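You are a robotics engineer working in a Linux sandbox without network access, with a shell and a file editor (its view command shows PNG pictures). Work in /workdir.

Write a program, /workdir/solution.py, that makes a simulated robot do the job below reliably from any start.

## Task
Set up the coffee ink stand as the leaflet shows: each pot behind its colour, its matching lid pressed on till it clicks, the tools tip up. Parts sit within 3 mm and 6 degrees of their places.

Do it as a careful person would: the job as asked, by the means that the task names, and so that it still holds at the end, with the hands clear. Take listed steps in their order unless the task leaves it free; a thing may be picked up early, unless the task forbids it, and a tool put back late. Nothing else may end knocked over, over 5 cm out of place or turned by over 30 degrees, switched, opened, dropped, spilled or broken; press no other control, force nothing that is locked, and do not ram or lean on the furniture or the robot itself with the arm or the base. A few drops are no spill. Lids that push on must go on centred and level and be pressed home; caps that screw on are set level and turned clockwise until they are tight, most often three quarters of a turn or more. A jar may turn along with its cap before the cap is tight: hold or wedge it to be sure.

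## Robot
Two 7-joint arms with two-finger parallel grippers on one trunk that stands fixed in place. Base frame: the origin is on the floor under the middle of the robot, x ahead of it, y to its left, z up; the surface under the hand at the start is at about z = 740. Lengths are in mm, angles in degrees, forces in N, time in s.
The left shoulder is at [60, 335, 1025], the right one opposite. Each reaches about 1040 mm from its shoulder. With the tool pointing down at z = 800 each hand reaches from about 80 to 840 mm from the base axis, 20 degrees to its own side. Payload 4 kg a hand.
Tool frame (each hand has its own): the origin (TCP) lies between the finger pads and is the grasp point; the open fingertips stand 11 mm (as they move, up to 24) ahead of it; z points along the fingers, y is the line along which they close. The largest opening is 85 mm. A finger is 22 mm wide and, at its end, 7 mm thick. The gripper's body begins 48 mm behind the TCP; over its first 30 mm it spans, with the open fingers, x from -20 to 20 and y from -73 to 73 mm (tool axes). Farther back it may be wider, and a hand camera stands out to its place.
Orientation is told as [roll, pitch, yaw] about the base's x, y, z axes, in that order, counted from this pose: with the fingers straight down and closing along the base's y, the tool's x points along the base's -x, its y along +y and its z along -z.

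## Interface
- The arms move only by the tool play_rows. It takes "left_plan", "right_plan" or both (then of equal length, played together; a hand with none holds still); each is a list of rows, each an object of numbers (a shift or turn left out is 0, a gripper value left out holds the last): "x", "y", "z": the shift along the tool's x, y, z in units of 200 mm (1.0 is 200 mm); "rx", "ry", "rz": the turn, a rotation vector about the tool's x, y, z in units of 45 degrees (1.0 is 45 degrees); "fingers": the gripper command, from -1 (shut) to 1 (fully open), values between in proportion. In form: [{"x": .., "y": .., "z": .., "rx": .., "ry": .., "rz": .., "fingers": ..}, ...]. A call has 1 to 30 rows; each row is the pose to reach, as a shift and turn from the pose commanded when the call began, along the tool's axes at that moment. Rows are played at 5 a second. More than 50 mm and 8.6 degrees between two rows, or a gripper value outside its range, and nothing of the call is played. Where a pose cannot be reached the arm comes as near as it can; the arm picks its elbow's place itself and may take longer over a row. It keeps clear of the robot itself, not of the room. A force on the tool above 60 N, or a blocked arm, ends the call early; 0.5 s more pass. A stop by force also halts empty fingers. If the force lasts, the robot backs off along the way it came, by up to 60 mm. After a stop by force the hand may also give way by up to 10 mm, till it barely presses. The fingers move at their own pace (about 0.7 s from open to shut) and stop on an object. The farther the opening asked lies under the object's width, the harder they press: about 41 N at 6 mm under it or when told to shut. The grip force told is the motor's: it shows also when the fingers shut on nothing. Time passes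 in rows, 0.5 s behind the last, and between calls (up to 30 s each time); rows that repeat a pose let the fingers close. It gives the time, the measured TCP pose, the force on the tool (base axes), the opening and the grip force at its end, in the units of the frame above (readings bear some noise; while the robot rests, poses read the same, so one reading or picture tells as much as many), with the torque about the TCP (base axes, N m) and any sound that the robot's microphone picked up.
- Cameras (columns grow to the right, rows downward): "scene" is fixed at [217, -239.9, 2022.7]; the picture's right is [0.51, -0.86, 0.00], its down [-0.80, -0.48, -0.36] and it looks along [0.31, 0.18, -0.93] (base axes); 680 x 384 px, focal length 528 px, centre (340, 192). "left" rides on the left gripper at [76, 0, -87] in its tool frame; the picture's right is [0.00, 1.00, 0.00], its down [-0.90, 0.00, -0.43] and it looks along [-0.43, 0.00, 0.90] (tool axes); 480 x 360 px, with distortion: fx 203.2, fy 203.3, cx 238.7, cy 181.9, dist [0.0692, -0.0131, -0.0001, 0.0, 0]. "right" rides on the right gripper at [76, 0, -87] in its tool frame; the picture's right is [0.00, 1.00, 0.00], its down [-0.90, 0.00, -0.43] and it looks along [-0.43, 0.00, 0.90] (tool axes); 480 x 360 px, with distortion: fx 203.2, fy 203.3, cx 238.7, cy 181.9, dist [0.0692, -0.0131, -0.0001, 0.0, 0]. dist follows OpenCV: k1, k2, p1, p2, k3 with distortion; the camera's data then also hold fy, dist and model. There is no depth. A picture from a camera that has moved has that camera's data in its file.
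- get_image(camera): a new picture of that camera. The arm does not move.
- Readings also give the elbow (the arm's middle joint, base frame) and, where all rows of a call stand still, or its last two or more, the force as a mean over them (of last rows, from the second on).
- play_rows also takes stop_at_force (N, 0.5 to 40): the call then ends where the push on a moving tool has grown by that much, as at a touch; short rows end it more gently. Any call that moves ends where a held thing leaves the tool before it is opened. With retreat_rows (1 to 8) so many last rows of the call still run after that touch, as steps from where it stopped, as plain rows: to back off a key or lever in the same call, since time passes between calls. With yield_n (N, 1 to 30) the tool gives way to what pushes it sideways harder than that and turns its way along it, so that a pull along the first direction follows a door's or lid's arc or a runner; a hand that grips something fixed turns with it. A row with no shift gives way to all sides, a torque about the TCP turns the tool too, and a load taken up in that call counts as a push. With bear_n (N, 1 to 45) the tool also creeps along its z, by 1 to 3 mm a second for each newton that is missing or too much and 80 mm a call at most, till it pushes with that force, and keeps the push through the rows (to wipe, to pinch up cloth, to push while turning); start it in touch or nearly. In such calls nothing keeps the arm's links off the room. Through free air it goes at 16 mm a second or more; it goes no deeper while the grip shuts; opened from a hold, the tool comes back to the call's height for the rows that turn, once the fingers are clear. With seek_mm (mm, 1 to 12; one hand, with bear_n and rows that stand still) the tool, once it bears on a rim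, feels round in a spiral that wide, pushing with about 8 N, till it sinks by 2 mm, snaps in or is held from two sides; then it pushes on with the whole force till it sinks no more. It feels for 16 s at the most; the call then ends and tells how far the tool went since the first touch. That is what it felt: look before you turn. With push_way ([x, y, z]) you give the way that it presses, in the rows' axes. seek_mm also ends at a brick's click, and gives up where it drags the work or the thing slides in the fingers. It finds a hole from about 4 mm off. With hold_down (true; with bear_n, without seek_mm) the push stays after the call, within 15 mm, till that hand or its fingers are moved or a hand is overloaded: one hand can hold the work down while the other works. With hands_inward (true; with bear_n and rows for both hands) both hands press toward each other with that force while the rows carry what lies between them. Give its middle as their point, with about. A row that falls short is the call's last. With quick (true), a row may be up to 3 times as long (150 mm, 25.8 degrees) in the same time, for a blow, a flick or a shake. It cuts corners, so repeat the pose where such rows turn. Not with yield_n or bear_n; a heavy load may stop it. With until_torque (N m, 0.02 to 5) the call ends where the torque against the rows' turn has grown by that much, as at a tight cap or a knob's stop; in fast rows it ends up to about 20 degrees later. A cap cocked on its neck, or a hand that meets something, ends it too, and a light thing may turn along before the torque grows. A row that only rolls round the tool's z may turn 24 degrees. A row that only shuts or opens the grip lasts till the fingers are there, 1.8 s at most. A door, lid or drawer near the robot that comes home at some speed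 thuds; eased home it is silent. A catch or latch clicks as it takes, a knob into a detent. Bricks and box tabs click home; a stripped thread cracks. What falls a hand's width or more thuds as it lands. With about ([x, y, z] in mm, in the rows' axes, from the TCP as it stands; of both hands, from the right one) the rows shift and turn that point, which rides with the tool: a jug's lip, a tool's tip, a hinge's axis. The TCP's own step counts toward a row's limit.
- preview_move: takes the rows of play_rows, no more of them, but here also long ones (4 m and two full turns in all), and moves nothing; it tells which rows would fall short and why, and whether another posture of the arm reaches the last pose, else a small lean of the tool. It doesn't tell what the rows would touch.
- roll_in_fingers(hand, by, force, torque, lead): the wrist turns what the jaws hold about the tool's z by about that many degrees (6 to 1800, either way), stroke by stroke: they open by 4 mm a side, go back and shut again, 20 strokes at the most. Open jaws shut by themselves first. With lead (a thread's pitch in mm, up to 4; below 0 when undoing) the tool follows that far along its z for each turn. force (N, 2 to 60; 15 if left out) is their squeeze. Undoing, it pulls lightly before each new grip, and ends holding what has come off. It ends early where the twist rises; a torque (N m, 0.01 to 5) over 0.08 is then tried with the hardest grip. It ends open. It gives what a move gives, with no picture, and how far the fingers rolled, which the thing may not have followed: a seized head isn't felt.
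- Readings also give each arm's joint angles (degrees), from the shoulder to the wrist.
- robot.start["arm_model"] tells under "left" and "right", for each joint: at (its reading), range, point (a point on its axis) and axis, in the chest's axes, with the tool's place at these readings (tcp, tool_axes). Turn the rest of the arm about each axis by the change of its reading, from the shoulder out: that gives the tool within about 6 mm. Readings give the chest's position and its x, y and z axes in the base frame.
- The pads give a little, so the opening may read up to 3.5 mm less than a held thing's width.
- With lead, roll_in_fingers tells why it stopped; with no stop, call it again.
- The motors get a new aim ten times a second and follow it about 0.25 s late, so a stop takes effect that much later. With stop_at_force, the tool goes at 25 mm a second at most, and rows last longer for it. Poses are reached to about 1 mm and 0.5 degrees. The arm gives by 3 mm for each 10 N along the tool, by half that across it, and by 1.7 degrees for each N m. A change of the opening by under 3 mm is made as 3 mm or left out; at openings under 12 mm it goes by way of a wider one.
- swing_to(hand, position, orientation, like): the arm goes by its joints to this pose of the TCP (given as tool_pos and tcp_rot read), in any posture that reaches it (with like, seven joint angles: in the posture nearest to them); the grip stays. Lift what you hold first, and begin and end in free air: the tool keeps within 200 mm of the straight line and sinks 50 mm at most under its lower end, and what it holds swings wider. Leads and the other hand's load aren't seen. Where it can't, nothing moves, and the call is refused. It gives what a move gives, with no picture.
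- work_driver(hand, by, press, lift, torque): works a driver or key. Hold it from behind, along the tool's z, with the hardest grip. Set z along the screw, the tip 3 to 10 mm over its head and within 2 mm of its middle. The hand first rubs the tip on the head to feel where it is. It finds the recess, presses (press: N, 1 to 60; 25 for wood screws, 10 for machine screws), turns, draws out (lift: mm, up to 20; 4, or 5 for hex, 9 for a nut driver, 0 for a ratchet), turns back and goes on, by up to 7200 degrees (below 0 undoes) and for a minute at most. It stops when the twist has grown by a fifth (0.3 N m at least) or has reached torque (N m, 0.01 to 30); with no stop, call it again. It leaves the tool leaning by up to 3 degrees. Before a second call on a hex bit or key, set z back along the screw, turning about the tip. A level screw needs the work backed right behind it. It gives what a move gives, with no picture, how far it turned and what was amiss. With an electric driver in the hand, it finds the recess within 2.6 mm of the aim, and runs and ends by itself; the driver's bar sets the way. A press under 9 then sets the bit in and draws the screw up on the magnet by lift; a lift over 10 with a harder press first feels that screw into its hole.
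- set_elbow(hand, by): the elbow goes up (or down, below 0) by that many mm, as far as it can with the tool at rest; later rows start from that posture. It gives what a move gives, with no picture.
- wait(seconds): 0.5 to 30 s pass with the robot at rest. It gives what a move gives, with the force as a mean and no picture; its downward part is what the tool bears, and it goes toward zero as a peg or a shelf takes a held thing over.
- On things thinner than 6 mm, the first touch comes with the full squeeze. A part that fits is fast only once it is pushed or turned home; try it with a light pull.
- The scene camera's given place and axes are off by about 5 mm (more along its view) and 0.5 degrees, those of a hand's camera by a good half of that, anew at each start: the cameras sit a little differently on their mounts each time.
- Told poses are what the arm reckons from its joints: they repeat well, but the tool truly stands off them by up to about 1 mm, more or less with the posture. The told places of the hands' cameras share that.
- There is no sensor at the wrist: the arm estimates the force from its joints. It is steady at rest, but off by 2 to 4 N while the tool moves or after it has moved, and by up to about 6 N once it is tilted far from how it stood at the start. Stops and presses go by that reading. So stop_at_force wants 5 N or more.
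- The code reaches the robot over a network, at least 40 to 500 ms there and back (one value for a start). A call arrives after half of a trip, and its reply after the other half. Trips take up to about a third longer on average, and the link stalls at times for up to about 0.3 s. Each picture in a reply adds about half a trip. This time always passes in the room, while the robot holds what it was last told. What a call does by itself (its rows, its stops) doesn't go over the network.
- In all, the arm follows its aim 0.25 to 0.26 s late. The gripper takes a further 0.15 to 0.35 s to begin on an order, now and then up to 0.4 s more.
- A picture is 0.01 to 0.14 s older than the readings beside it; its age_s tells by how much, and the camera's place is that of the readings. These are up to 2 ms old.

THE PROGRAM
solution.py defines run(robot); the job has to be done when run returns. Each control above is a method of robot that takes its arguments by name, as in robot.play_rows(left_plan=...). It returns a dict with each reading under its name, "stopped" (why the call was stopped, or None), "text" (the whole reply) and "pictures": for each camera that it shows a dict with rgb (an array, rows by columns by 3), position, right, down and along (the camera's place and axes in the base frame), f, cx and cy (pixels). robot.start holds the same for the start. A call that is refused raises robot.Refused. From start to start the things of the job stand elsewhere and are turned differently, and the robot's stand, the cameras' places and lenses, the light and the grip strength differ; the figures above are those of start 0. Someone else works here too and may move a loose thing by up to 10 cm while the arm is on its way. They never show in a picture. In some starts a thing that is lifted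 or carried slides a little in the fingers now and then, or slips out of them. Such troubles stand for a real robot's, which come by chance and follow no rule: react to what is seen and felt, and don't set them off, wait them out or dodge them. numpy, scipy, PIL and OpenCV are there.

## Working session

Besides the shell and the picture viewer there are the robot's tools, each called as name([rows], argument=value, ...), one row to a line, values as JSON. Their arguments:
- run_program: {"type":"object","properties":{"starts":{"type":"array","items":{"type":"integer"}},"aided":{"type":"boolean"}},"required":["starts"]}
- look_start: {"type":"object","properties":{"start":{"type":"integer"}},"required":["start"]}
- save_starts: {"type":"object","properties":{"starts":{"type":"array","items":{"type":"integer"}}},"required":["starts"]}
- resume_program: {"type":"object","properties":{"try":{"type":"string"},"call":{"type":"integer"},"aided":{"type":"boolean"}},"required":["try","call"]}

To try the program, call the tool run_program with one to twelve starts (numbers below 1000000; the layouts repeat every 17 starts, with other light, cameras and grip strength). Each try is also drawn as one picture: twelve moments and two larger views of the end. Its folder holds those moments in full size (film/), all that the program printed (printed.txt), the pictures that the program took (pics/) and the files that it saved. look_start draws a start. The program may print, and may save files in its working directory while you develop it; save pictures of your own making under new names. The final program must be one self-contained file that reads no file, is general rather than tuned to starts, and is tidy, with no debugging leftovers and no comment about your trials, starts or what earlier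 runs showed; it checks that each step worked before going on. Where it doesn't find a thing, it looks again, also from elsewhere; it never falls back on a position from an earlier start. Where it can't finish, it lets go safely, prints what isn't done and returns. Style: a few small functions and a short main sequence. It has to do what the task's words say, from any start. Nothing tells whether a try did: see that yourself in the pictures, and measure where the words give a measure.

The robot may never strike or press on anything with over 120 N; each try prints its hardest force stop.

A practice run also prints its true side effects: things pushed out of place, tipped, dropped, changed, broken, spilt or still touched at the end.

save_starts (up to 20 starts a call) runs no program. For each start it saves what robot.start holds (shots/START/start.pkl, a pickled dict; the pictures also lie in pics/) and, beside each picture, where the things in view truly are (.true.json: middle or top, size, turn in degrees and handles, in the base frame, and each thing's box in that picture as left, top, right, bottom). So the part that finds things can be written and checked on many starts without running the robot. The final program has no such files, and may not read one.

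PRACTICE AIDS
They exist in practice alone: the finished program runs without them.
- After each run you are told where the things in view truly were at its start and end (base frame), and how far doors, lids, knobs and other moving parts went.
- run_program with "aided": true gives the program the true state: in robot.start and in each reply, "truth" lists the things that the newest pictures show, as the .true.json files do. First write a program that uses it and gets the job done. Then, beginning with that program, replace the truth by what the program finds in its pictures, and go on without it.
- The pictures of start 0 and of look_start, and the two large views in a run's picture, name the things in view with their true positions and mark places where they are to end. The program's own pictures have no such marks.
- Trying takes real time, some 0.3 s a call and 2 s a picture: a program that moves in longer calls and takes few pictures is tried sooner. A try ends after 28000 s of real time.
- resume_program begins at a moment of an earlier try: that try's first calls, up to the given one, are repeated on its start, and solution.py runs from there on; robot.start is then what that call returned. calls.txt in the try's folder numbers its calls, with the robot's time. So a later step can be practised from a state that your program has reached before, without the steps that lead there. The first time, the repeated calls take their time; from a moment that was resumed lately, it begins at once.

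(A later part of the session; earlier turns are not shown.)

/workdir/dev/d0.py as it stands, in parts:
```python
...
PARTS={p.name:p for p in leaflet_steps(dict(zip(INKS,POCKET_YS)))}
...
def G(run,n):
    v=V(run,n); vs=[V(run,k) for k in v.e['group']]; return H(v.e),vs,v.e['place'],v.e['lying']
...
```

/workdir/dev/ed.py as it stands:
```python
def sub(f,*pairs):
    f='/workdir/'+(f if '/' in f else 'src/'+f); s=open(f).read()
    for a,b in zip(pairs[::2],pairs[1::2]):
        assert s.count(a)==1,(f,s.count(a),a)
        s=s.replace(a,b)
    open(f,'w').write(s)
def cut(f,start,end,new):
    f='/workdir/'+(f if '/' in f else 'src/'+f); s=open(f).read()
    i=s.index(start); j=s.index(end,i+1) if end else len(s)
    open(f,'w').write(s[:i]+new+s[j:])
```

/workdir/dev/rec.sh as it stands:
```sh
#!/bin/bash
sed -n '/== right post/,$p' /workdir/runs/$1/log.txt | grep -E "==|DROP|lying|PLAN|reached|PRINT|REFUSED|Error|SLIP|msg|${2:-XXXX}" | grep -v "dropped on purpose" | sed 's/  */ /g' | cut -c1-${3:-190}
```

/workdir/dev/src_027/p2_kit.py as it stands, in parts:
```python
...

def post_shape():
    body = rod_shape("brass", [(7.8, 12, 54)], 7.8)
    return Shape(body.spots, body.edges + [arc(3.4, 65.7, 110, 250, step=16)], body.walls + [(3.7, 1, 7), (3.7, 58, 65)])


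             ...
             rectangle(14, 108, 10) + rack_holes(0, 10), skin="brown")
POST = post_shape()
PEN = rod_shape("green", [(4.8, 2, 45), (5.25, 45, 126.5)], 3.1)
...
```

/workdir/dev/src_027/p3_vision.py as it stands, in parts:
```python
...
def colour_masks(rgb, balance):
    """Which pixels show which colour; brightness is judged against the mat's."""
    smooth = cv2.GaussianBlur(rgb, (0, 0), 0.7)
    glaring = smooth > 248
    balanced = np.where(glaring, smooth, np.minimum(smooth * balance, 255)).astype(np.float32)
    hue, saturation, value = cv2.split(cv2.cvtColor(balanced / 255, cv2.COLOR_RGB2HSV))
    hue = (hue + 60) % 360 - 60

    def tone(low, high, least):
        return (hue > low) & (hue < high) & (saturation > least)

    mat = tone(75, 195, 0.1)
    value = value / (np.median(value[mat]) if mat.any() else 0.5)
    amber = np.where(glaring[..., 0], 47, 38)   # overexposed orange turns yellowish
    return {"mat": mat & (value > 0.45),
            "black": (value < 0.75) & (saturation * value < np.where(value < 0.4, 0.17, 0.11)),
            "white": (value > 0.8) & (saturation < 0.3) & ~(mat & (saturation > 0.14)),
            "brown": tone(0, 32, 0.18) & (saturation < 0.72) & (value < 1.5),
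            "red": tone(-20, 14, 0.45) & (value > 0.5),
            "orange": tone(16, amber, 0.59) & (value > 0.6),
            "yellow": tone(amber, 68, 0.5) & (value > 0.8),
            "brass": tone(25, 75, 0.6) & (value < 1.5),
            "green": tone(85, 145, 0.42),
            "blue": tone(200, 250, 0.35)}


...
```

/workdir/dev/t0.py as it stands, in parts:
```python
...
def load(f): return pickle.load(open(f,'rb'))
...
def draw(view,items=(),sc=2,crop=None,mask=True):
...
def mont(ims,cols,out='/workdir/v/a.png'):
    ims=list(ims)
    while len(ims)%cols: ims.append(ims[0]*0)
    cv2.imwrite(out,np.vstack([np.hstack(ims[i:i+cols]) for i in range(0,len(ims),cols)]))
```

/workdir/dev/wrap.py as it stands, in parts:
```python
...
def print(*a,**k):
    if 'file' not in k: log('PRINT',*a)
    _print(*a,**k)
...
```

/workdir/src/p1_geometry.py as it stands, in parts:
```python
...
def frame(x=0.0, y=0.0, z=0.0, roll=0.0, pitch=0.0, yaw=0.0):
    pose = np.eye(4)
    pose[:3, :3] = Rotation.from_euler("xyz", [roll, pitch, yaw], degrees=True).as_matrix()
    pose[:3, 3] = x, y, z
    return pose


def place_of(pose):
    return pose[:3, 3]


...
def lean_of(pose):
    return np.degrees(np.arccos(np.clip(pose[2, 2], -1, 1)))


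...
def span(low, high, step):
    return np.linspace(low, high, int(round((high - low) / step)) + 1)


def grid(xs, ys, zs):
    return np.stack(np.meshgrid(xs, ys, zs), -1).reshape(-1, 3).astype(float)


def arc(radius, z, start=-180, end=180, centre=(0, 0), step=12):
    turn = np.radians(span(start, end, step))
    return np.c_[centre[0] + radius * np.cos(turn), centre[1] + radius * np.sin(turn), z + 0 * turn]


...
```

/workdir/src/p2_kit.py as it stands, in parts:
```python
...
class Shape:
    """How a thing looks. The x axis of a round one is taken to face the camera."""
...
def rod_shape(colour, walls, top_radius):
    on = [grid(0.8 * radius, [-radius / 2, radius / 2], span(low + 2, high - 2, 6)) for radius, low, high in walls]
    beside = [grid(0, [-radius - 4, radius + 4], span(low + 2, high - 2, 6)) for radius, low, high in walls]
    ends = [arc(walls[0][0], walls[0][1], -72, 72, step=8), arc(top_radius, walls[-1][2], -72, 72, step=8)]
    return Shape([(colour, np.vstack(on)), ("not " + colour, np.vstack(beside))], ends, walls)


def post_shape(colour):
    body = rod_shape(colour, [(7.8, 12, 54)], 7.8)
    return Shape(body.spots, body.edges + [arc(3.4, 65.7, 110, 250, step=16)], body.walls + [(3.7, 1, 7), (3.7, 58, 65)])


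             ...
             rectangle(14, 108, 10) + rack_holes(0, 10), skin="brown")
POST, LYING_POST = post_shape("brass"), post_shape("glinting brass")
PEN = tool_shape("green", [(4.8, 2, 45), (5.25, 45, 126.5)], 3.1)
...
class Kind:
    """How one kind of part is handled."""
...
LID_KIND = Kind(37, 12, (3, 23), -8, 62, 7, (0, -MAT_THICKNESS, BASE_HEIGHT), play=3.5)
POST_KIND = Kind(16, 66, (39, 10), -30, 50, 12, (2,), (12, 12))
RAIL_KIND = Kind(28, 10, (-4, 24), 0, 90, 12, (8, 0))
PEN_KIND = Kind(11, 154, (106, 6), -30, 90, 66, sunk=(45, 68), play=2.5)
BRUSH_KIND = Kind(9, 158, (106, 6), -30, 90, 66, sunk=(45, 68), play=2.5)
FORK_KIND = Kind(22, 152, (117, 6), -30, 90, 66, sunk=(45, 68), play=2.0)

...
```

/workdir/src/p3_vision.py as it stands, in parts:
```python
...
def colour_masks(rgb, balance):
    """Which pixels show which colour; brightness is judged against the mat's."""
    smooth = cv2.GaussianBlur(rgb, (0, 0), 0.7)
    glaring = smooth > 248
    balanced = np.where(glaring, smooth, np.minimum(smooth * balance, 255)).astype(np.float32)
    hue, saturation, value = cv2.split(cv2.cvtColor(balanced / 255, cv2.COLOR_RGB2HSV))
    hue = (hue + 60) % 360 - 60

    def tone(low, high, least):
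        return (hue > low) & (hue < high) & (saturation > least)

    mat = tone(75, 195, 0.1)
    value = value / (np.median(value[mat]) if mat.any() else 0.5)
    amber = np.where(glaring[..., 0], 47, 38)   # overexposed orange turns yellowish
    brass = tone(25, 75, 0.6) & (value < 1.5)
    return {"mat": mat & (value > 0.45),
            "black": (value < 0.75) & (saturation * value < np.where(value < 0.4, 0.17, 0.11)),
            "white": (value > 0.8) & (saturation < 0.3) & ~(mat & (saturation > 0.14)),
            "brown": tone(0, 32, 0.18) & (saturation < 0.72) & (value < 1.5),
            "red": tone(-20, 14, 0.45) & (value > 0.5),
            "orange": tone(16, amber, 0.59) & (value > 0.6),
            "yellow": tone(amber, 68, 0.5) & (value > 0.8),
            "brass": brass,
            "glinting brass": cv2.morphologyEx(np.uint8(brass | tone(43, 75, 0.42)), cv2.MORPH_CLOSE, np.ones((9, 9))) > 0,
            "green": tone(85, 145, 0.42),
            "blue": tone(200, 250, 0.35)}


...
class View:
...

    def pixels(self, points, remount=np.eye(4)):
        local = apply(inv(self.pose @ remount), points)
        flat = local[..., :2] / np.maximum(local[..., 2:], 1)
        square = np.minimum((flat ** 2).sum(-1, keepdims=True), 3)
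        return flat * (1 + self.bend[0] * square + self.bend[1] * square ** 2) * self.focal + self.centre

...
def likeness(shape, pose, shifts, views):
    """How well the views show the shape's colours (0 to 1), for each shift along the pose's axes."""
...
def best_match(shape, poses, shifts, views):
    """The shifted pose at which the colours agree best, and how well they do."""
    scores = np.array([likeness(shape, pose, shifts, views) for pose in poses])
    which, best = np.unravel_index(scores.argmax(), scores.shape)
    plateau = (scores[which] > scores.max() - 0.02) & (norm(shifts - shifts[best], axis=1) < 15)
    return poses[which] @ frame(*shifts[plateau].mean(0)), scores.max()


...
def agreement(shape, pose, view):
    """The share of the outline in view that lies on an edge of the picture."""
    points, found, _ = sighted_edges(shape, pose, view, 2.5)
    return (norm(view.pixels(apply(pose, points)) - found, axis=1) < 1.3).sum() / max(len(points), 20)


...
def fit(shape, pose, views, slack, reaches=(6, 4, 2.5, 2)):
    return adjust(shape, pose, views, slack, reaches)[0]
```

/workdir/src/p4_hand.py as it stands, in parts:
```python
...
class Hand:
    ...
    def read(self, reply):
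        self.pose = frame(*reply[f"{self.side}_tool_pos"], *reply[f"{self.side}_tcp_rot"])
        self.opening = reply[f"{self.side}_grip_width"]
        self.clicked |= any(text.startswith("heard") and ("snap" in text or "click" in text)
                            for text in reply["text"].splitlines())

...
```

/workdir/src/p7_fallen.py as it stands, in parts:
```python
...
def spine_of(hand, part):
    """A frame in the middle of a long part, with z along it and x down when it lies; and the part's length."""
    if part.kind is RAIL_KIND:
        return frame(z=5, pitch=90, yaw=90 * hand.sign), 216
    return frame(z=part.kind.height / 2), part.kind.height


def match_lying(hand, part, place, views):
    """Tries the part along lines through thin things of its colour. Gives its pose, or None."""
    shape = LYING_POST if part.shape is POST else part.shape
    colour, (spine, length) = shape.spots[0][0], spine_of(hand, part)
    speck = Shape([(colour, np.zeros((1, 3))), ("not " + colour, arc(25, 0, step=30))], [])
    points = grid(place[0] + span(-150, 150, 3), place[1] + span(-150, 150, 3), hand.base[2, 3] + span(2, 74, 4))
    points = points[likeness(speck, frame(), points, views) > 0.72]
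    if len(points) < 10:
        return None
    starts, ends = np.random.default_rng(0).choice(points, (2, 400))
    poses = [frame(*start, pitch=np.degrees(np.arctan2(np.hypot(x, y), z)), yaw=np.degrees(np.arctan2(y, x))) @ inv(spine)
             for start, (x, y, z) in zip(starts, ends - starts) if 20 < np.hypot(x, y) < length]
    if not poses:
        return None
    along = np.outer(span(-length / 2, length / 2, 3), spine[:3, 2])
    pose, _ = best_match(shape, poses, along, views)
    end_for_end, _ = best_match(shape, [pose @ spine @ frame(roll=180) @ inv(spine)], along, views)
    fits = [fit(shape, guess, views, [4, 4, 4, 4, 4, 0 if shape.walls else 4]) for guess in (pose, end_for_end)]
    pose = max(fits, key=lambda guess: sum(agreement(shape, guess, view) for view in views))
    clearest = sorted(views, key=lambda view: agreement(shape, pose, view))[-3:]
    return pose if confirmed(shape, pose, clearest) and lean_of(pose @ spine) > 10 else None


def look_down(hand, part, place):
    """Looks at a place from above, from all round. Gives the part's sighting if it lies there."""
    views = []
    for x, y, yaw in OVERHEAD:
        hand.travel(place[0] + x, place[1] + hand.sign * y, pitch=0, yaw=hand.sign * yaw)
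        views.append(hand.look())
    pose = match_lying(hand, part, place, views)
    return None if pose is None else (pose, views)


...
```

```bash
cd /workdir; dev/rec.sh 029_start18 "down" 130 | head -120
```

```text
[379 418s] == right post
[413 456s] DROP at [ 69.4 116.1 97.3]
[441 494s] lying left 433 true [83.4 54.9 8.2] tilt 90 yaw -165.0
[452 513s] lying right 444 true [84.5 56.2 8.2] tilt 90 yaw -165.0 err [-0.8 -7.5 2.4] lean 57.2 head -79
[462 528s] lying right 454 true [84.5 56.2 8.2] tilt 90 yaw -165.0 err [-5.4 -1.1 8.9] lean 114.3 head 93
[462 528s] PLAN right shift [ 79.7 37.3 46.1 0.7 -4.4 -86.7] [0. 0. 0.]
[469 539s] reached [-0.3 -0.7 0.2 0.2 -0.3 -0. ] F [0.2, -0.4, 0.9]
[472 543s] PRINT right post: the fingers did not get the right post; looking again
[495 572s] lying right 487 true [84.5 56.2 8.2] tilt 90 yaw -165.0 err [-1.8 -0.6 1.1] lean 88.8 head -75
[505 587s] lying right 497 true [84.5 56.2 8.2] tilt 90 yaw -165.0 err [-2.5 -0.2 2.4] lean 101.2 head 103
[505 587s] PLAN right shift [ 83.7 46.8 31.9 1.1 8.7 -76.9] [0. 0. 0.]
[509 596s] reached [-0.2 0. -0.4 0.2 -0.1 0.2] F [-0.6, -2.1, 0.2]
[514 606s] msg right [579.7, -231.2, 965.1] ['right hand out of reach, approached as far as the arm can: row 14 (row 14: joint 6, 
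[514 606s] PRINT right post: the right arm fell short (out of reach); looking again
[515 609s] msg right [543.0, -59.7, 964.1] ['heard: thud']
[536 633s] lying right 528 true [ 54.8 -157.8 8.4] tilt 90 yaw -61.0 err [-1.9 -0. -0.9] lean 91.8 head -150
[546 648s] lying right 538 true [ 54.8 -157.8 8.4] tilt 90 yaw -61.0 err [-2. 0.1 -0.2] lean 88.2 head 29
[546 648s] PLAN right shift [ 52.2 -157.9 28.8 -0.1 -1.8 29.1] [0. 0. 0.]
[553 661s] reached [-0. 0.7 -0.4 -0. 0.5 0. ] F [0.3, -0.6, 0.9]
[562 678s] reached [-0.1 -0.2 4.6 -0.1 0.1 -0. ] F [0.2, -0.1, -1.1]
[576 699s] lying right 568 true [ 9.9 -242.9 8.5] tilt 90 yaw 135.0 err [-2.3 0.3 -0.6] lean 89.6 head 44
[576 699s] PLAN right shift [ 7.5 -242.7 28.4 -0.1 -0.4 43.6] [0. 0. 0.]
[580 710s] reached [ 0. -0.1 -0.5 -0.1 0.2 0. ] F [0.0, 0.1, -0.9]
[588 726s] reached [ 0.3 -0.6 3.4 0.1 -0.1 0. ] F [-0.3, -0.5, -0.1]
[602 747s] lying right 594 true [ 8.9 -240.9 8.5] tilt 90 yaw -45.0 err [-0.7 -1. -1.1] lean 91.9 head 44
[602 747s] PLAN right shift [ 8.8 -241.4 27.9 0. 1.9 44. ] [0. 0. 0.]
[606 758s] reached [ 0. -0.2 0.3 0.1 -0.1 0. ] F [1.1, -0.2, 0.2]
[614 775s] reached [ 0.3 0.2 3.4 0.1 -0. 0.1] F [0.1, 0.6, -0.5]
[628 796s] lying right 620 true [ 8.9 -240.9 8.5] tilt 90 yaw 135.0 err [ 1.1 -3.1 1.4] lean 91.2 head 46
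[628 796s] PLAN right shift [ 10.3 -243.7 30.4 -0. 1.2 46.5] [0. 0. 0.]
[632 806s] reached [-0.2 -0.3 -0.4 -0.1 0. 0.1] F [-0.3, -0.4, 0.3]
[640 822s] reached [-0.6 -0. 6. -0.1 -0. 0.1] F [-0.3, -0.2, -0.7]
[654 843s] lying right 646 true [ 7.9 -240.9 8.5] tilt 90 yaw -45.0 err [ 1.1 -4. -2.5] lean 85.5 head -136
[654 843s] PLAN right take [ -3.2 -256.7 24.8 -0.4 40.4 -136.7] [0. 0. 0.]
[658 853s] reached [-0.2 0.7 1.1 0.2 -0.1 -0. ] F [-0.8, 0.4, 1.7]
[676 877s] down 7 True [ 1.1 0.5 14. ] F [1.5, 1.6, -0.6]
[682 882s] down 7 True [ 2.2 0.8 13.8] F [0.4, 1.1, -1.9]
[689 889s] down 7 True [-0.2 1. 14. ] F [0.6, 1.6, -1.1]
[696 896s] down 7 True [ 0.8 2. 14. ] F [1.4, 1.7, -1.5]
[703 903s] down 7 True [ 0.3 -1.2 13.8] F [0.8, 1.9, 0.4]
[709 909s] down 7 True [ 2.8 0.5 13.8] F [0.9, 1.8, -1.0]
[716 916s] down 7 True [-2.2 0.5 13.9] F [0.8, 1.0, -1.0]
[723 922s] down 7 True [ 2.2 2. 13.8] F [1.3, 0.4, 0.0]
[724 924s] SLIP post 57.4s after grip, at [579.5 -91.2 836.1] change [-1.2 -0.5 0.3 -3. 0. ] now [595.0, -91.0, 816.0] 173 9.0 
[728 927s] down 7 True [-0.6 -0.9 13.9] F [-0.7, 1.6, -1.2]
[735 934s] down 7 True [ 1.8 -0.3 13.7] F [0.7, 0.5, -0.8]
[742 941s] down 7 True [-0.7 2.6 13.6] F [1.6, 0.3, -1.5]
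[745 945s] PRINT right post: the right post does not go into its place; looking again
[768 973s] lying right 760 true [ 88.7 -84.7 8.3] tilt 90 yaw -130.0 err [-1.8 -0.1 0.3] lean 87.6 head -40
[778 988s] lying right 770 true [ 88.7 -84.7 8.3] tilt 90 yaw -130.0 err [-2.2 0.3 0.6] lean 88.7 head 140
[778 988s] PLAN right shift [ 86.8 -84.7 29.6 0.1 1.2 -39.7] [0. 0. 0.]
[785 1000s] reached [ 0.3 0.2 0.6 -0.2 0.3 -0.3] F [0.8, -0.4, -0.1]
[796 1018s] reached [-0.1 0.5 5.3 0.1 0. -0.2] F [0.5, -1.4, -0.8]
[810 1040s] lying right 802 true [ 10.9 -238.9 8.5] tilt 90 yaw -46.0 err [-0.2 -2.8 0.4] lean 88.2 head -139
[810 1040s] PLAN right take [ -2.7 -253.4 26.8 -0. 43.2 -138.9] [0. 0. 0.]
[817 1053s] reached [-0. 0.3 -0.3 0. -0.4 -0. ] F [1.3, 0.8, -2.2]
[836 1078s] down 7 True [0.2 1. 1.8] F [0.3, -0.3, -0.3]
[843 1086s] == left post
[875 1125s] DROP at [110.9 179.5 97.7]
[903 1160s] lying left 895 true [ 58.9 187. 8.1] tilt 90 yaw -102.0 err [-0.7 1. 0.1] lean 87.9 head -12
[913 1175s] lying left 905 true [ 58.9 187. 8.1] tilt 90 yaw -102.0 err [-1.8 0.9 0.9] lean 73.1 head 164
[913 1175s] PLAN left take [ 45.2 191.6 31.1 0.8 28. 164.2] [0. 0. 0.]
[919 1187s] reached [-0.1 -0.6 0.5 0. 0.2 0.3] F [0.9, 1.0, 1.1]
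[936 1210s] SLIP post 9.6s after grip, at [580.8 93.4 823.2] change [-0.1 0.2 0.2 3. 0. ] now [599.0, 93.0, 803.0] 20 100.0 touch
[936 1210s] down 7 True [ 1. 0.7 12.8] F [1.3, 1.4, 2.0]
[942 1216s] SLIP post 15.5s after grip, at [582.1 92.9 823. ] change [-1.3 0.3 0.2 3. 0. ] now [599.0, 93.0, 803.0] 23 100.0 touch
[942 1216s] down 7 True [ 2.3 0.1 12.6] F [1.1, 1.3, 0.5]
[949 1223s] SLIP post 22.3s after grip, at [579.3 91.7 820.9] change [-0.2 0.5 1.1 5. 0. ] now [596.0, 92.0, 802.0] 28 99.0 touch
[949 1223s] down 7 True [-0.9 -0.7 10.4] F [0.9, 1.6, 0.9]
[953 1227s] SLIP post 26.8s after grip, at [580. 94.6 819.9] change [-1.7 -0.2 0. 5. -0.5] now [595.0, 95.0, 801.0] 33 100.0 touch
[953 1227s] down 7 True [0.1 1.9 9.5] F [1.1, 0.3, -0.6]
[974 1252s] lying left 966 true [36.6 94.1 30.3] tilt 90 yaw 89.0 err [-0.7 0.7 -0.3] lean 89.8 head 179
[984 1267s] lying left 976 true [36.6 94.1 30.3] tilt 90 yaw 89.0 err [-0.5 1.4 -0.5] lean 90.3 head -1
[984 1267s] PLAN left shift [36.3 95.5 50.4 -0.1 0.5 -1. ] [0. 0. 0.]
[988 1276s] reached [-0.8 -0.3 -0.1 -0.2 0.1 -0.1] F [-0.3, 0.1, 1.9]
[997 1292s] reached [-0.4 -0.3 3.8 0. -0.2 0.1] F [-1.3, 1.1, -0.6]
[1011 1314s] lying left 1003 true [ 10.1 240.1 8.2] tilt 90 yaw -135.0 err [-0.6 0.9 0.4] lean 88.4 head -44
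[1011 1314s] PLAN left shift [ 9.1 241.4 29.2 0. -1.5 -44.6] [0. 0. 0.]
[1018 1327s] reached [ 0.2 -0.4 -0.2 -0.1 0.1 -0.1] F [-0.6, 2.1, 1.9]
[1027 1344s] reached [ 0.7 -0.1 4.7 0. 0.1 -0.1] F [-1.3, 1.9, 0.6]
[1041 1365s] lying left 1033 true [ 9.1 241.2 8.2] tilt 90 yaw 46.0 err [-0.3 -0.1 0.2] lean 87.3 head -44
[1041 1365s] PLAN left shift [ 8.2 241.8 29. -0.2 -2.6 -44.4] [0. 0. 0.]
[1047 1378s] reached [-0.1 -0.6 0.3 -0.2 -0.1 0. ] F [-2.2, 2.3, 1.0]
[1058 1397s] reached [-0. -0. 4.8 0.1 0. 0.3] F [0.5, 1.4, 0.7]
[1072 1418s] lying left 1064 true [ 10.1 240.1 8.2] tilt 90 yaw -135.0 err [-0.3 1. 0.1] lean 90.5 head 134
[1072 1418s] PLAN left take [ -3.2 254.4 25.6 0.3 45.4 134.4] [0. 0. 0.]
[1076 1428s] reached [ 0.4 0.3 -0.6 -0.1 -0.1 -0.2] F [1.5, 3.7, 1.4]
[1092 1450s] down 7 True [1.4 0.2 1.1] F [0.6, 1.8, 1.2]
[1099 1457s] == rail
[1122 1487s] DROP at [ 74.3 88.9 109.6]
[1150 1523s] lying left 1142 true [80.4 59.9 5.2] tilt 0 yaw -92.0 err [-0.7 0.7 0.5] lean 0.2 head 88
[1160 1539s] lying left 1152 true [80.4 59.9 5.2] tilt 0 yaw -92.0 err [-0.5 0.7 0. ] lean 0.0 head 88
[1160 1539s] PLAN left shift [ 83.4 142.7 18.6 0.3 45. 87.8] [0. 0. 0.]
[1168 1554s] reached [ 0.7 -0. 10.9 -0.2 0.1 -0.2] F [-0.6, 1.0, 0.9]
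[1178 1571s] reached [0.4 0.1 0.3 0.2 0.1 0.2] F [-0.8, 1.0, 1.3]
[1192 1593s] lying left 1184 true [ 11. 239.1 5.2] tilt 0 yaw -45.0 err [-0.3 1.2 -0.2] lean 0.6 head 135
[1192 1593s] PLAN left take [ 7.5 244. 27.8 0.8 11.8 135.2] [0. 0. 0.]
[1196 1603s] reached [-0.1 -0. 0.1 0.1 0. 0.3] F [-1.1, 0.7, 2.1]
[1215 1627s] down 7 True [ 0.3 0.4 -0.2] F [-0.2, 2.3, 1.5]
[1222 1636s] == pen
[1248 1666s] DROP at [ 63.6 -47.7 202.6]
[1275 1702s] lying right 1267 true [ 71.7 -126.8 6.4] tilt 90 yaw 9.0 err [-1.3 1.1 -0.5] lean 87.7 head -81
[1285 1718s] lying right 1277 true [ 71.7 -126.8 6.4] tilt 90 yaw 9.0
[1285 1718s] PLAN right drag [ 79.2 -143.6 29.8 17.6 -0.1 8.7] [-29.7 -4.5 -0. ]
[1291 1730s] reached [-0.2 1. 7.4 0.1 0.3 0.2] F [1.8, 2.5, -0.2]
[1306 1754s] lying right 1298 true [ 74.7 -127.8 6.4] tilt 90 yaw 7.0
[1306 1754s] PRINT pen: the pen could not be taken up; looking again
[1328 1783s] lying right 1320 true [ 74.7 -127.8 6.4] tilt 90 yaw 7.0
[1339 1801s] lying left 1331 true [ 72.8 -129.1 6.3] tilt 90 yaw 7.0
[1350 1818s] lying right 1342 true [ 74.7 -127.8 6.4] tilt 90 yaw 7.0
[1361 1835s] lying left 1353 true [ 72.8 -129.1 6.3] tilt 90 yaw 7.0
[1372 1852s] lying right 1364 true [ 74.7 -127.8 6.4] tilt 90 yaw 7.0
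[1383 1868s] lying left 1375 true [ 72.8 -129.1 6.3] tilt 90 yaw 7.0
[1394 1885s] lying right 1386 true [ 74.7 -127.8 6.4] tilt 90 yaw 7.0
[1405 1902s] lying left 1397 true [ 72.8 -129.1 6.3] tilt 90 yaw 7.0
[1432 1933s] PRINT pen: the pen was not found; looking again
[1454 1961s] lying right 1446 true [ 74.7 -127.8 6.4] tilt 90 yaw 7.0
[1465 1980s] lying left 1457 true [ 72.8 -129.1 6.3] tilt 90 yaw 7.0
[1476 1997s] lying right 1468 true [ 74.7 -127.8 6.4] tilt 90 yaw 7.0
[1487 2014s] lying left 1479 true [ 72.8 -129.1 6.3] tilt 90 yaw 7.0
```

```bash
cd /workdir; sed -n 636,646p runs/029_start20/calls.txt | cut -c1-200; python3 - <<'EOF'
import pickle
s=pickle.load(open('/workdir/shots/0/start.pkl','rb'))
for side in('left','right'):
    m=s['arm_model'][side]; j=m['joints'] if 'joints' in m else m
    print([ (x['at'],x['range']) for x in j] if isinstance(j,list) else m.keys())
EOF
dev/rec.sh 029_start18 "down" 130 | tail -n +121 | grep -v "lying.*yaw [-0-9.]*$" | head -40; cd dev; cat > d9.py <<'EOF'
exec(open('d0.py').read())
h,vs,place,P=G('029_start18',1298)
ims=[]
for v in vs:
    ims.append(draw(v,[],sc=2,crop=([638,-128,755],(280,280))))
for v in vs:
    v.rgb=np.dstack([v.masks['green'],v.masks['mat'],v.masks['blue']])*255.; ims.append(draw(v,[],sc=2,crop=([638,-128,755],(280,280))))
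h,vs,place,P=G('029_start17',642)
for v in vs:
    ims.append(draw(v,[],sc=3,crop=([645,-177,772],(280,280))))
mont(ims,5)
EOF
python3 d9.py
```

```text
636 782.0 s play_rows
637 782.1 s get_image
638 784.5 s play_rows
639 784.6 s get_image
640 786.3 s play_rows
641 786.3 s get_image
642 789.6 s play_rows
643 789.7 s get_image
644 791.7 s play_rows
645 796.7 s play_rows
646 796.8 s get_image
dict_keys(['at', 'range', 'point', 'axis', 'slides', 'tcp', 'tool_axes'])
dict_keys(['at', 'range', 'point', 'axis', 'slides', 'tcp', 'tool_axes'])
[1558 2111s] PRINT pen: the pen was not found; looking again
[1580 2138s] lying right 1572 true [ 74.7 -127.8 6.4] tilt 90 yaw 7.0 err [-2.2 -0.1 -4. ] lean 87.0 head -83
[1590 2154s] PLAN right drag [ 84. -171.6 29.4 3.1 0. -172.9] [-29.8 -3.7 -0. ]
[1598 2169s] reached [-0.8 0.1 6.7 -0.2 -0. 0.4] F [2.0, -1.9, 1.2]
[1613 2194s] PRINT pen: the pen could not be taken up; looking again
[1635 2223s] lying right 1627 true [ 67.7 -128.8 5.4] tilt 90 yaw 177.0 err [-1.6 -1. -4.3] lean 97.6 head -94
[1645 2239s] PLAN right take [ 63.3 -173. 12.8 0.2 52.6 -93.6] [0. 0. 0.]
[1653 2252s] reached [ 0.2 1.2 12.2 0.2 0.2 0.5] F [1.5, -1.5, 0.6]
[1670 2275s] down 7 True [ 1.5 -0.4 66.6] F [1.8, -1.1, 0.3]
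[1677 2282s] SLIP pen 17.1s after grip, at [568.4 -48.4 938.2] change [ 2.9 -0.1 0.7 6. 0. ] now [596.0, -48.0, 898.0] 14 -44.0 to
[1677 2282s] down 7 True [ 2.2 0.2 65. ] F [0.5, 0.4, -0.1]
[1682 2287s] SLIP pen 22.0s after grip, at [566. -47.5 934.8] change [3.4 0.1 1.4 6. 0. ] now [597.0, -47.0, 896.0] 20 -46.0 touch
[1682 2287s] down 7 True [-0. 0.6 61.6] F [1.5, 0.8, 0.3]
[1689 2296s] SLIP pen 31.4s after grip, at [567.3 -45.4 868.6] change [ 8.7 -0.3 4.2 17. 0. ] now [607.0, -45.0, 834.0] 37 -51.0 t
[1689 2296s] down 7 False [ 0.1 2. -4.9] F [2.3, 0.8, 1.3]
[1710 2323s] lying right 1702 true [ 64.6 -44.7 63.3] tilt 38 yaw -51.0 err [-2.3 0.2 2.2] lean 38.1 head -180
[1720 2338s] lying right 1712 true [ 64.6 -44.7 63.3] tilt 38 yaw -51.0 err [-1.4 0.2 0.6] lean 38.0 head -179
[1720 2338s] PLAN right take [ 51.4 -44.8 107.2 -0.2 -7. -179.7] [0. 0. 0.]
[1727 2351s] reached [ 0.1 0.5 0.2 0.5 0.1 -0.2] F [1.9, -1.7, 0.5]
[1744 2376s] down 7 True [1.8 0.5 1.4] F [1.7, 0.0, 0.6]
[1751 2383s] == brush
[1781 2416s] DROP at [ 59.7 0.1 200.3]
[1808 2449s] lying right 1800 true [153.6 -1.7 5.3] tilt 90 yaw -90.0 err [-2.2 -0.2 -1.1] lean 88.9 head -0
[1818 2465s] lying right 1810 true [153.6 -1.7 5.3] tilt 90 yaw -90.0 err [-3. -0.2 -0.2] lean 88.4 head -1
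[1818 2465s] PLAN right shift [126.3 -1.7 25. -0. -1.6 -0.5] [0. 0. 0.]
[1823 2476s] reached [ 0.5 0.4 -0.2 -0. 0.2 -0.2] F [0.9, -0.8, 1.2]
[1832 2492s] reached [ 0.5 -0.1 0.8 -0.2 0.1 -0.1] F [1.9, -2.5, 2.0]
[1846 2514s] lying right 1838 true [ 5.9 -238.9 5.5] tilt 90 yaw 135.0 err [ 0.5 -0.4 -5.2] lean 90.9 head -135
[1846 2514s] PLAN right take [ -21.7 -267.3 17.1 0.1 45.9 -135. ] [0. 0. 0.]
[1854 2528s] reached [-0.3 0.2 9.3 0. 0.1 -0.1] F [2.2, -1.4, -1.6]
[1873 2552s] down 7 True [ 1.6 1. 65.3] F [2.3, 0.1, 0.4]
[1880 2559s] down 7 True [ 2.1 0.6 65.2] F [2.0, 0.0, 0.0]
[1886 2565s] down 7 True [ 0.1 0.7 64.9] F [1.9, 0.5, 0.5]
[1893 2572s] down 7 True [ 1.3 2.9 65.2] F [2.2, -1.4, 0.1]
[1900 2579s] SLIP brush 40.0s after grip, at [570.6 0.8 940.3] change [-1.2 -1. 0.1 3. 0. ] now [591.0, 0.0, 902.0] 4 -36.0 touch
[1900 2579s] down 7 True [ 1. 1.6 65.2] F [2.1, 1.5, 0.0]
[1907 2587s] down 7 True [ 3.9 2.4 64.8] F [2.2, 0.1, 0.3]
[1914 2597s] SLIP brush 57.6s after grip, at [567.4 2.3 887.1] change [-2.8 0.6 0.2 6. 0. ] now [585.0, 2.0, 849.0] 10 -37.0 touch
[1914 2597s] down 7 True [-1. 2.7 12.3] F [2.3, 0.3, 0.9]
[2079 2812s] PRINT brush: the brush was not found; looking again
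```

View /workdir/v/a.png

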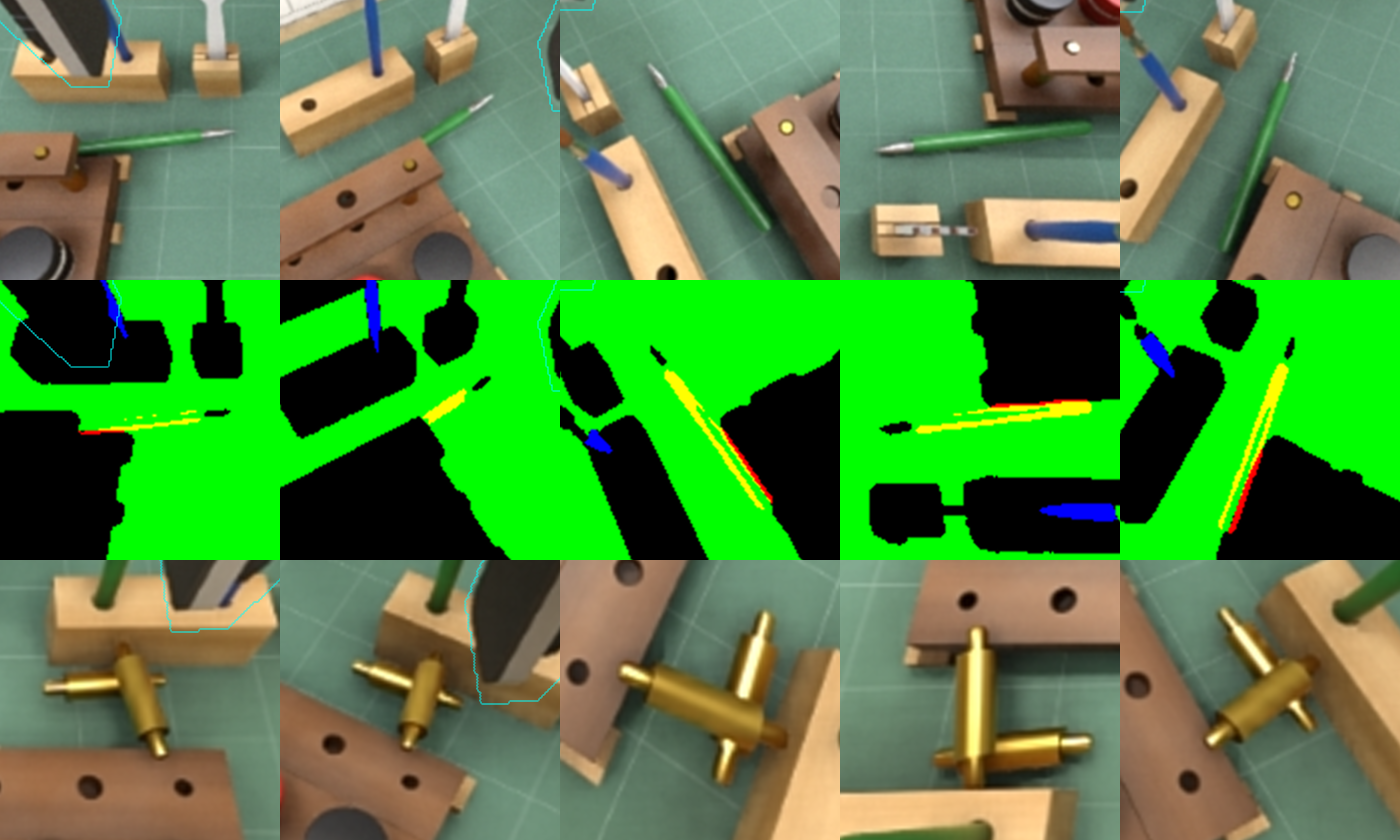

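```bash
cd /workdir/dev; cat > /tmp/e.py <<'EOF'
exec(open('/workdir/dev/ed.py').read())
sub('p2_kit.py','''def post_shape(colour):
    body = rod_shape(colour,''','''def post_shape():
    body = rod_shape("brass",''','POST, LYING_POST = post_shape("brass"), post_shape("glinting brass")','POST = post_shape()',
'''its place

    @property''','''its place
    thickness: float = 0    # of a long part that lies on its side

    @property''',
'(2,), (12, 12))','(2,), (12, 12), thickness=16)','90, 12, (8, 0))','90, 12, (8, 0), thickness=10)',
'PEN_KIND = Kind(11, 154, (106, 6), -30, 90, 66, sunk=(45, 68), play=2.5)','PEN_KIND = Kind(11, 154, (106, 6), -30, 90, 66, sunk=(45, 68), play=2.5, thickness=10.5)',
'BRUSH_KIND = Kind(9, 158, (106, 6), -30, 90, 66, sunk=(45, 68), play=2.5)','BRUSH_KIND = Kind(9, 158, (106, 6), -30, 90, 66, sunk=(45, 68), play=2.5, thickness=8.5)',
'play=2.0)','play=2, thickness=3)')
sub('p3_vision.py','''    brass = tone(25, 75, 0.6) & (value < 1.5)
''','','''            "brass": brass,
            "glinting brass": cv2.morphologyEx(np.uint8(brass | tone(43, 75, 0.42)), cv2.MORPH_CLOSE, np.ones((9, 9))) > 0,
''','''            "brass": tone(25, 75, 0.6) & (value < 1.5),
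            "glinting brass": tone(43, 75, 0.42),
''','''    def pixels(self''','''    def bridge_glints(self, colour):
        """Counts the bright streak along a lying rod as its colour."""
        mask = self.masks[colour] | self.masks.get("glinting " + colour, False)
        mask = cv2.morphologyEx(np.uint8(mask), cv2.MORPH_CLOSE, np.ones((9, 9))) > 0
        self.masks.update({colour: mask, "not " + colour: ~mask})

    def pixels(self''')
cut('p7_fallen.py','def match_lying','def look_down','''def pointing(place, direction):
    x, y, z = direction
    return frame(*place, pitch=np.degrees(np.arctan2(np.hypot(x, y), z)), yaw=np.degrees(np.arctan2(y, x)))


def fit_flat(hand, part, pose, views):
    """Measures a long part as lying flat on the mat."""
    spine, _ = spine_of(hand, part)
    middle = inv(hand.base) @ pose @ spine
    pose = hand.base @ pointing((*middle[:2, 3], part.kind.thickness / 2), (*middle[:2, 2], 0)) @ inv(spine)
    upright = abs(spine[:3, 0]).round()
    return fit(part.shape, pose, views, 4 * np.r_[1 - upright, upright])


def fit_fallen(hand, part, pose, views):
    """Measures a long part: which way round it is, and whether it lies flat or is propped up."""
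    spine, length = spine_of(hand, part)
    along = np.outer(span(-length / 2, length / 2, 3), spine[:3, 2])
    fits = []
    for roll in (0, 180):
        guess, _ = best_match(part.shape, [pose @ spine @ frame(roll=roll) @ inv(spine)], along, views)
        for _ in range(2):
            guess = fit(part.shape, guess, views, [4, 4, 4, 4, 4, 0 if part.shape.walls else 4])
        fits += [(guess, 0), (fit_flat(hand, part, guess, views), 0.06)]
    return max(fits, key=lambda item: np.mean([agreement(part.shape, item[0], view) for view in views]) + item[1])[0]


def match_lying(hand, part, place, views):
    """Tries the part along lines through thin things of its colour. Gives its pose, or None."""
    colour, (spine, length) = part.shape.spots[0][0], spine_of(hand, part)
    for view in views:
        view.bridge_glints(colour)
    speck = Shape([(colour, np.zeros((1, 3))), ("not " + colour, arc(25, 0, step=30))], [])
    points = grid(place[0] + span(-150, 150, 3), place[1] + span(-150, 150, 3), hand.base[2, 3] + span(2, 122, 4))
    points = points[likeness(speck, frame(), points, views) > 0.72]
    for _ in range(5):
        pairs = np.random.default_rng(0).choice(points, (5000, 2)) if len(points) else []
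        poses = [pointing(start, end - start) @ inv(spine) for start, end in pairs if 0.3 < norm(end - start) / length < 1]
        if not poses:
            break
        pose, _ = best_match(part.shape, poses[:500], np.outer(span(-length / 2, length / 2, 4), spine[:3, 2]), views)
        pose = fit_fallen(hand, part, pose, views)
        clearest = sorted(views, key=lambda view: agreement(part.shape, pose, view))[-3:]
        if confirmed(part.shape, pose, clearest) and length * norm((pose @ spine)[:2, 2]) > 18:
            return pose
        points = points[norm((points - place_of(pose @ spine))[:, :2], axis=1) > 30]
    return None


''')
EOF
python3 /tmp/e.py; cat > d10.py <<'EOF'
exec(open('d0.py').read())
_c=confirmed; L=[]
def confirmed(shape,pose,views):
    L.append((round(min(agreement(shape,pose,v) for v in views),2),round(likeness(shape,pose,np.zeros((1,3)),views)[0],2),round(lean_of(pose)))); return _c(shape,pose,views)
seen=set()
for r in sorted(g.split('/')[-1] for g in glob.glob(f'/workdir/runs/{sys.argv[1]}*')):
    d=load(f'/workdir/runs/{r}/pics.pkl')
    for n,e in d.items():
        if 'group' not in e: continue
        part=PARTS[e['part']]; T=[t for k in e['group'] for t in d[k]['truth'] if t['name'].endswith(part.name.split()[-1])]
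        key=(r,e['side'],tuple((e['place']/30).round()),frozenset(tuple((np.array(t['centre'])/8).round()) for t in T))
        if key in seen: continue
        seen.add(key)
        if len(sys.argv)>2 and len(seen)%2!=int(sys.argv[2]): continue
        h,vs,place,_=G(r,n); L.clear(); t0=time.time(); P=match_lying(h,part,place,vs); dt=time.time()-t0
        near=[t for t in T if (t['tilt']>8 or part.name=='rail') and abs(t['centre']-place)[:2].max()<140]
        LL=' '.join(f'{a}+{b}/{c}' for a,b,c in sorted(L,key=lambda l:-l[0]-l[1])[:3])
        if P is None:
            if near or any(a+b>1.35 and c>15 for a,b,c in L): print(r[-2:],n,part.name,'MISS' if near else 'none',LL)
            continue
        c=place_of(P@frame(z=part.kind.height/2)); t=min(T,key=lambda t:norm(c-t['centre']))
        print(r[-2:],n,part.name,(c-t['centre']).round(1),round(lean_of(P),1),t['tilt'],f'{dt:.0f}s',LL)
EOF
export OMP_NUM_THREADS=1; python3 d10.py 029 0 > /tmp/a & python3 d10.py 029 1 > /tmp/b; wait; sort -k1,1n -k2,2n /tmp/a /tmp/b
```

```text
17 402 right post none 0.91+0.98/0 0.63+0.86/171 0.62+0.67/16
17 413 right post [ 0.6 -1.2 16.2] 163.7 0 2s 0.69+0.82/164
17 511 right post MISS 0.56+0.78/90 0.54+0.73/46 0.47+0.69/90
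17 522 right post MISS 0.58+0.76/8 0.64+0.57/90 0.52+0.63/177
17 600 right post [-6.8 -3.5 -4. ] 60.5 93 2s 0.65+0.89/60
17 632 right post [-10.1  -3.   -2.5] 121.7 93 2s 0.54+0.98/122
17 642 right post MISS 0.59+0.88/140 0.6+0.86/66 0.54+0.64/90
17 674 right post MISS 0.63+0.76/161 0.6+0.61/90 0.43+0.65/90
17 727 right post [-0.1 -1.3 -1.8] 90.0 90 2s 0.9+1.0/90
17 757 right post [-0.4 -1.3 -1.9] 90.0 90 2s 0.9+1.0/90
17 879 left post [5.8 0.2 2.2] 90.0 90 3s 0.9+0.95/1 0.74+0.81/90
17 890 left post [ 4.7 -0.8 -1.8] 90.0 90 3s 0.74+0.95/177 0.72+0.79/90
17 900 left post MISS 0.69+0.91/173 0.6+0.74/6 0.76+0.57/90
17 932 left post [ 5.1 -0.9 -1.9] 90.0 90 3s 0.82+0.7/90 0.58+0.86/162
17 1074 left post [6.5 0.6 2.2] 90.0 90 3s 0.91+0.91/1 0.88+0.78/90
18 433 right post [-0.7  0.7 -0.2] 90.0 90 2s 0.9+1.0/90
18 444 right post [-2.  -0.4  1.5] 89.6 90 2s 0.9+1.0/90
18 454 right post [-2.2 -0.4 -0.2] 89.9 90 2s 0.9+1.0/90
18 528 right post [-2.4  0.  -0.4] 90.0 90 2s 0.9+1.0/90
18 538 right post [-2.1  0.1 -0.4] 90.0 90 2s 0.9+1.0/90
18 568 right post [-2.   0.1 -0.5] 90.0 90 2s 0.92+1.0/90
18 646 right post [-1.8 -0.2 -0.5] 90.0 90 2s 0.89+0.95/90
18 760 right post [-1.9 -0.1 -0.3] 89.9 90 2s 0.86+0.99/90
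18 770 right post [-1.9  0.3 -0.3] 89.9 90 2s 0.9+1.0/90
18 895 left post [-1.1  0.7 -0.1] 90.2 90 2s 0.77+1.0/90
18 905 left post [-0.5  1.1 -0.1] 89.8 90 2s 0.76+1.0/90
18 966 left post [-0.6  0.7 -0.2] 90.2 90 2s 0.75+0.93/90
18 976 left post [-0.5  1.4 -0.5] 90.0 90 2s 0.8+1.0/90
18 1003 left post [-0.7  1.  -0.2] 90.1 90 2s 0.79+1.0/90
18 1142 rail [-0.6  0.7 -0.2] 0.2 0 3s 1.0+0.85/0
18 1152 rail [-0.5  0.7 -0.2] 0.2 0 3s 0.99+0.85/0
18 1184 rail [-0.3  1.3 -0.2] 0.2 0 3s 1.0+1.0/0
18 1267 pen [-1.2  0.7 -1.1] 90.1 90 2s 0.81+0.89/90
18 1277 pen [-0.7  1.3 -1.1] 90.1 90 2s 0.84+0.91/90
18 1298 pen MISS 0.64+0.63/90 0.64+0.63/90 0.64+0.63/90
18 1320 pen [-1.7 -0.6 -6.6] 86.7 90 2s 0.68+0.84/87
18 1331 pen [-0.5  2.8 -1.1] 90.0 90 1s 0.71+0.91/90
18 1342 pen [ 0.2  0.7 -1.1] 90.1 90 2s 0.74+0.87/90
18 1702 pen [-2.   0.3  1.5] 37.8 38 2s 0.95+0.92/38
18 1712 pen [-1.3  0.2  0.4] 38.0 38 2s 0.9+0.96/38
18 1800 brush [-2.  -0.3 -1. ] 90.0 90 2s 0.71+1.0/90
18 1810 brush [-2.2 -0.4 -1. ] 90.0 90 2s 0.76+1.0/90
18 1838 brush [26.8 26.8 -1.2] 90.0 90 2s 0.92+1.0/90
18 1927 brush [-1.8 -0.5  0.7] 10.6 11 1s 0.84+0.76/11
18 1938 brush [-0.5  0.3  0.2] 10.4 11 1s 0.82+0.78/10
20 449 right post none 0.7+0.93/7 0.5+0.88/21 0.51+0.68/90
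20 460 right post none 0.74+0.87/176 0.57+0.6/161 0.45+0.58/90
20 560 right post none 0.77+0.98/5 0.57+0.94/172 0.46+0.64/27
20 592 right post [-1.2  0.2 -1.4] 90.0 90 2s 0.93+1.0/90
```

```bash
cd /workdir; python3 - <<'EOF'
import pickle,numpy as np
np.set_printoptions(precision=2,suppress=True,linewidth=200)
s=pickle.load(open('/workdir/shots/0/start.pkl','rb'))
m=s['arm_model']['left']
for k in ('at','range','point','axis'): print(k,np.array(m[k]).round(1).tolist())
print(s['arm_model']['right']['range'])
EOF
```

```text
at [-0.9, 32.0, -39.4, 73.9, 19.9, 80.9, 142.8]
range [[-175.0, 175.0], [-126.0, 126.0], [-175.0, 175.0], [2.0, 145.0], [-175.0, 175.0], [-117.0, 117.0], [-175.0, 175.0]]
point [[60.0, 330.0, -128.4], [59.9, 335.4, 0.0], [171.2, 343.5, 178.5], [279.2, 340.3, 359.1], [439.7, 210.8, 328.4], [522.9, 147.4, 311.7], [522.9, 147.1, 144.2]]
axis [[0.0, 0.0, -1.0], [-0.0, 1.0, 0.0], [0.5, 0.0, 0.8], [0.5, 0.8, -0.3], [0.8, -0.6, -0.2], [0.6, 0.8, -0.0], [0.0, -0.0, -1.0]]
[[-175.0, 175.0], [-126.0, 126.0], [-175.0, 175.0], [2.0, 145.0], [-175.0, 175.0], [-117.0, 117.0], [-175.0, 175.0]]
```

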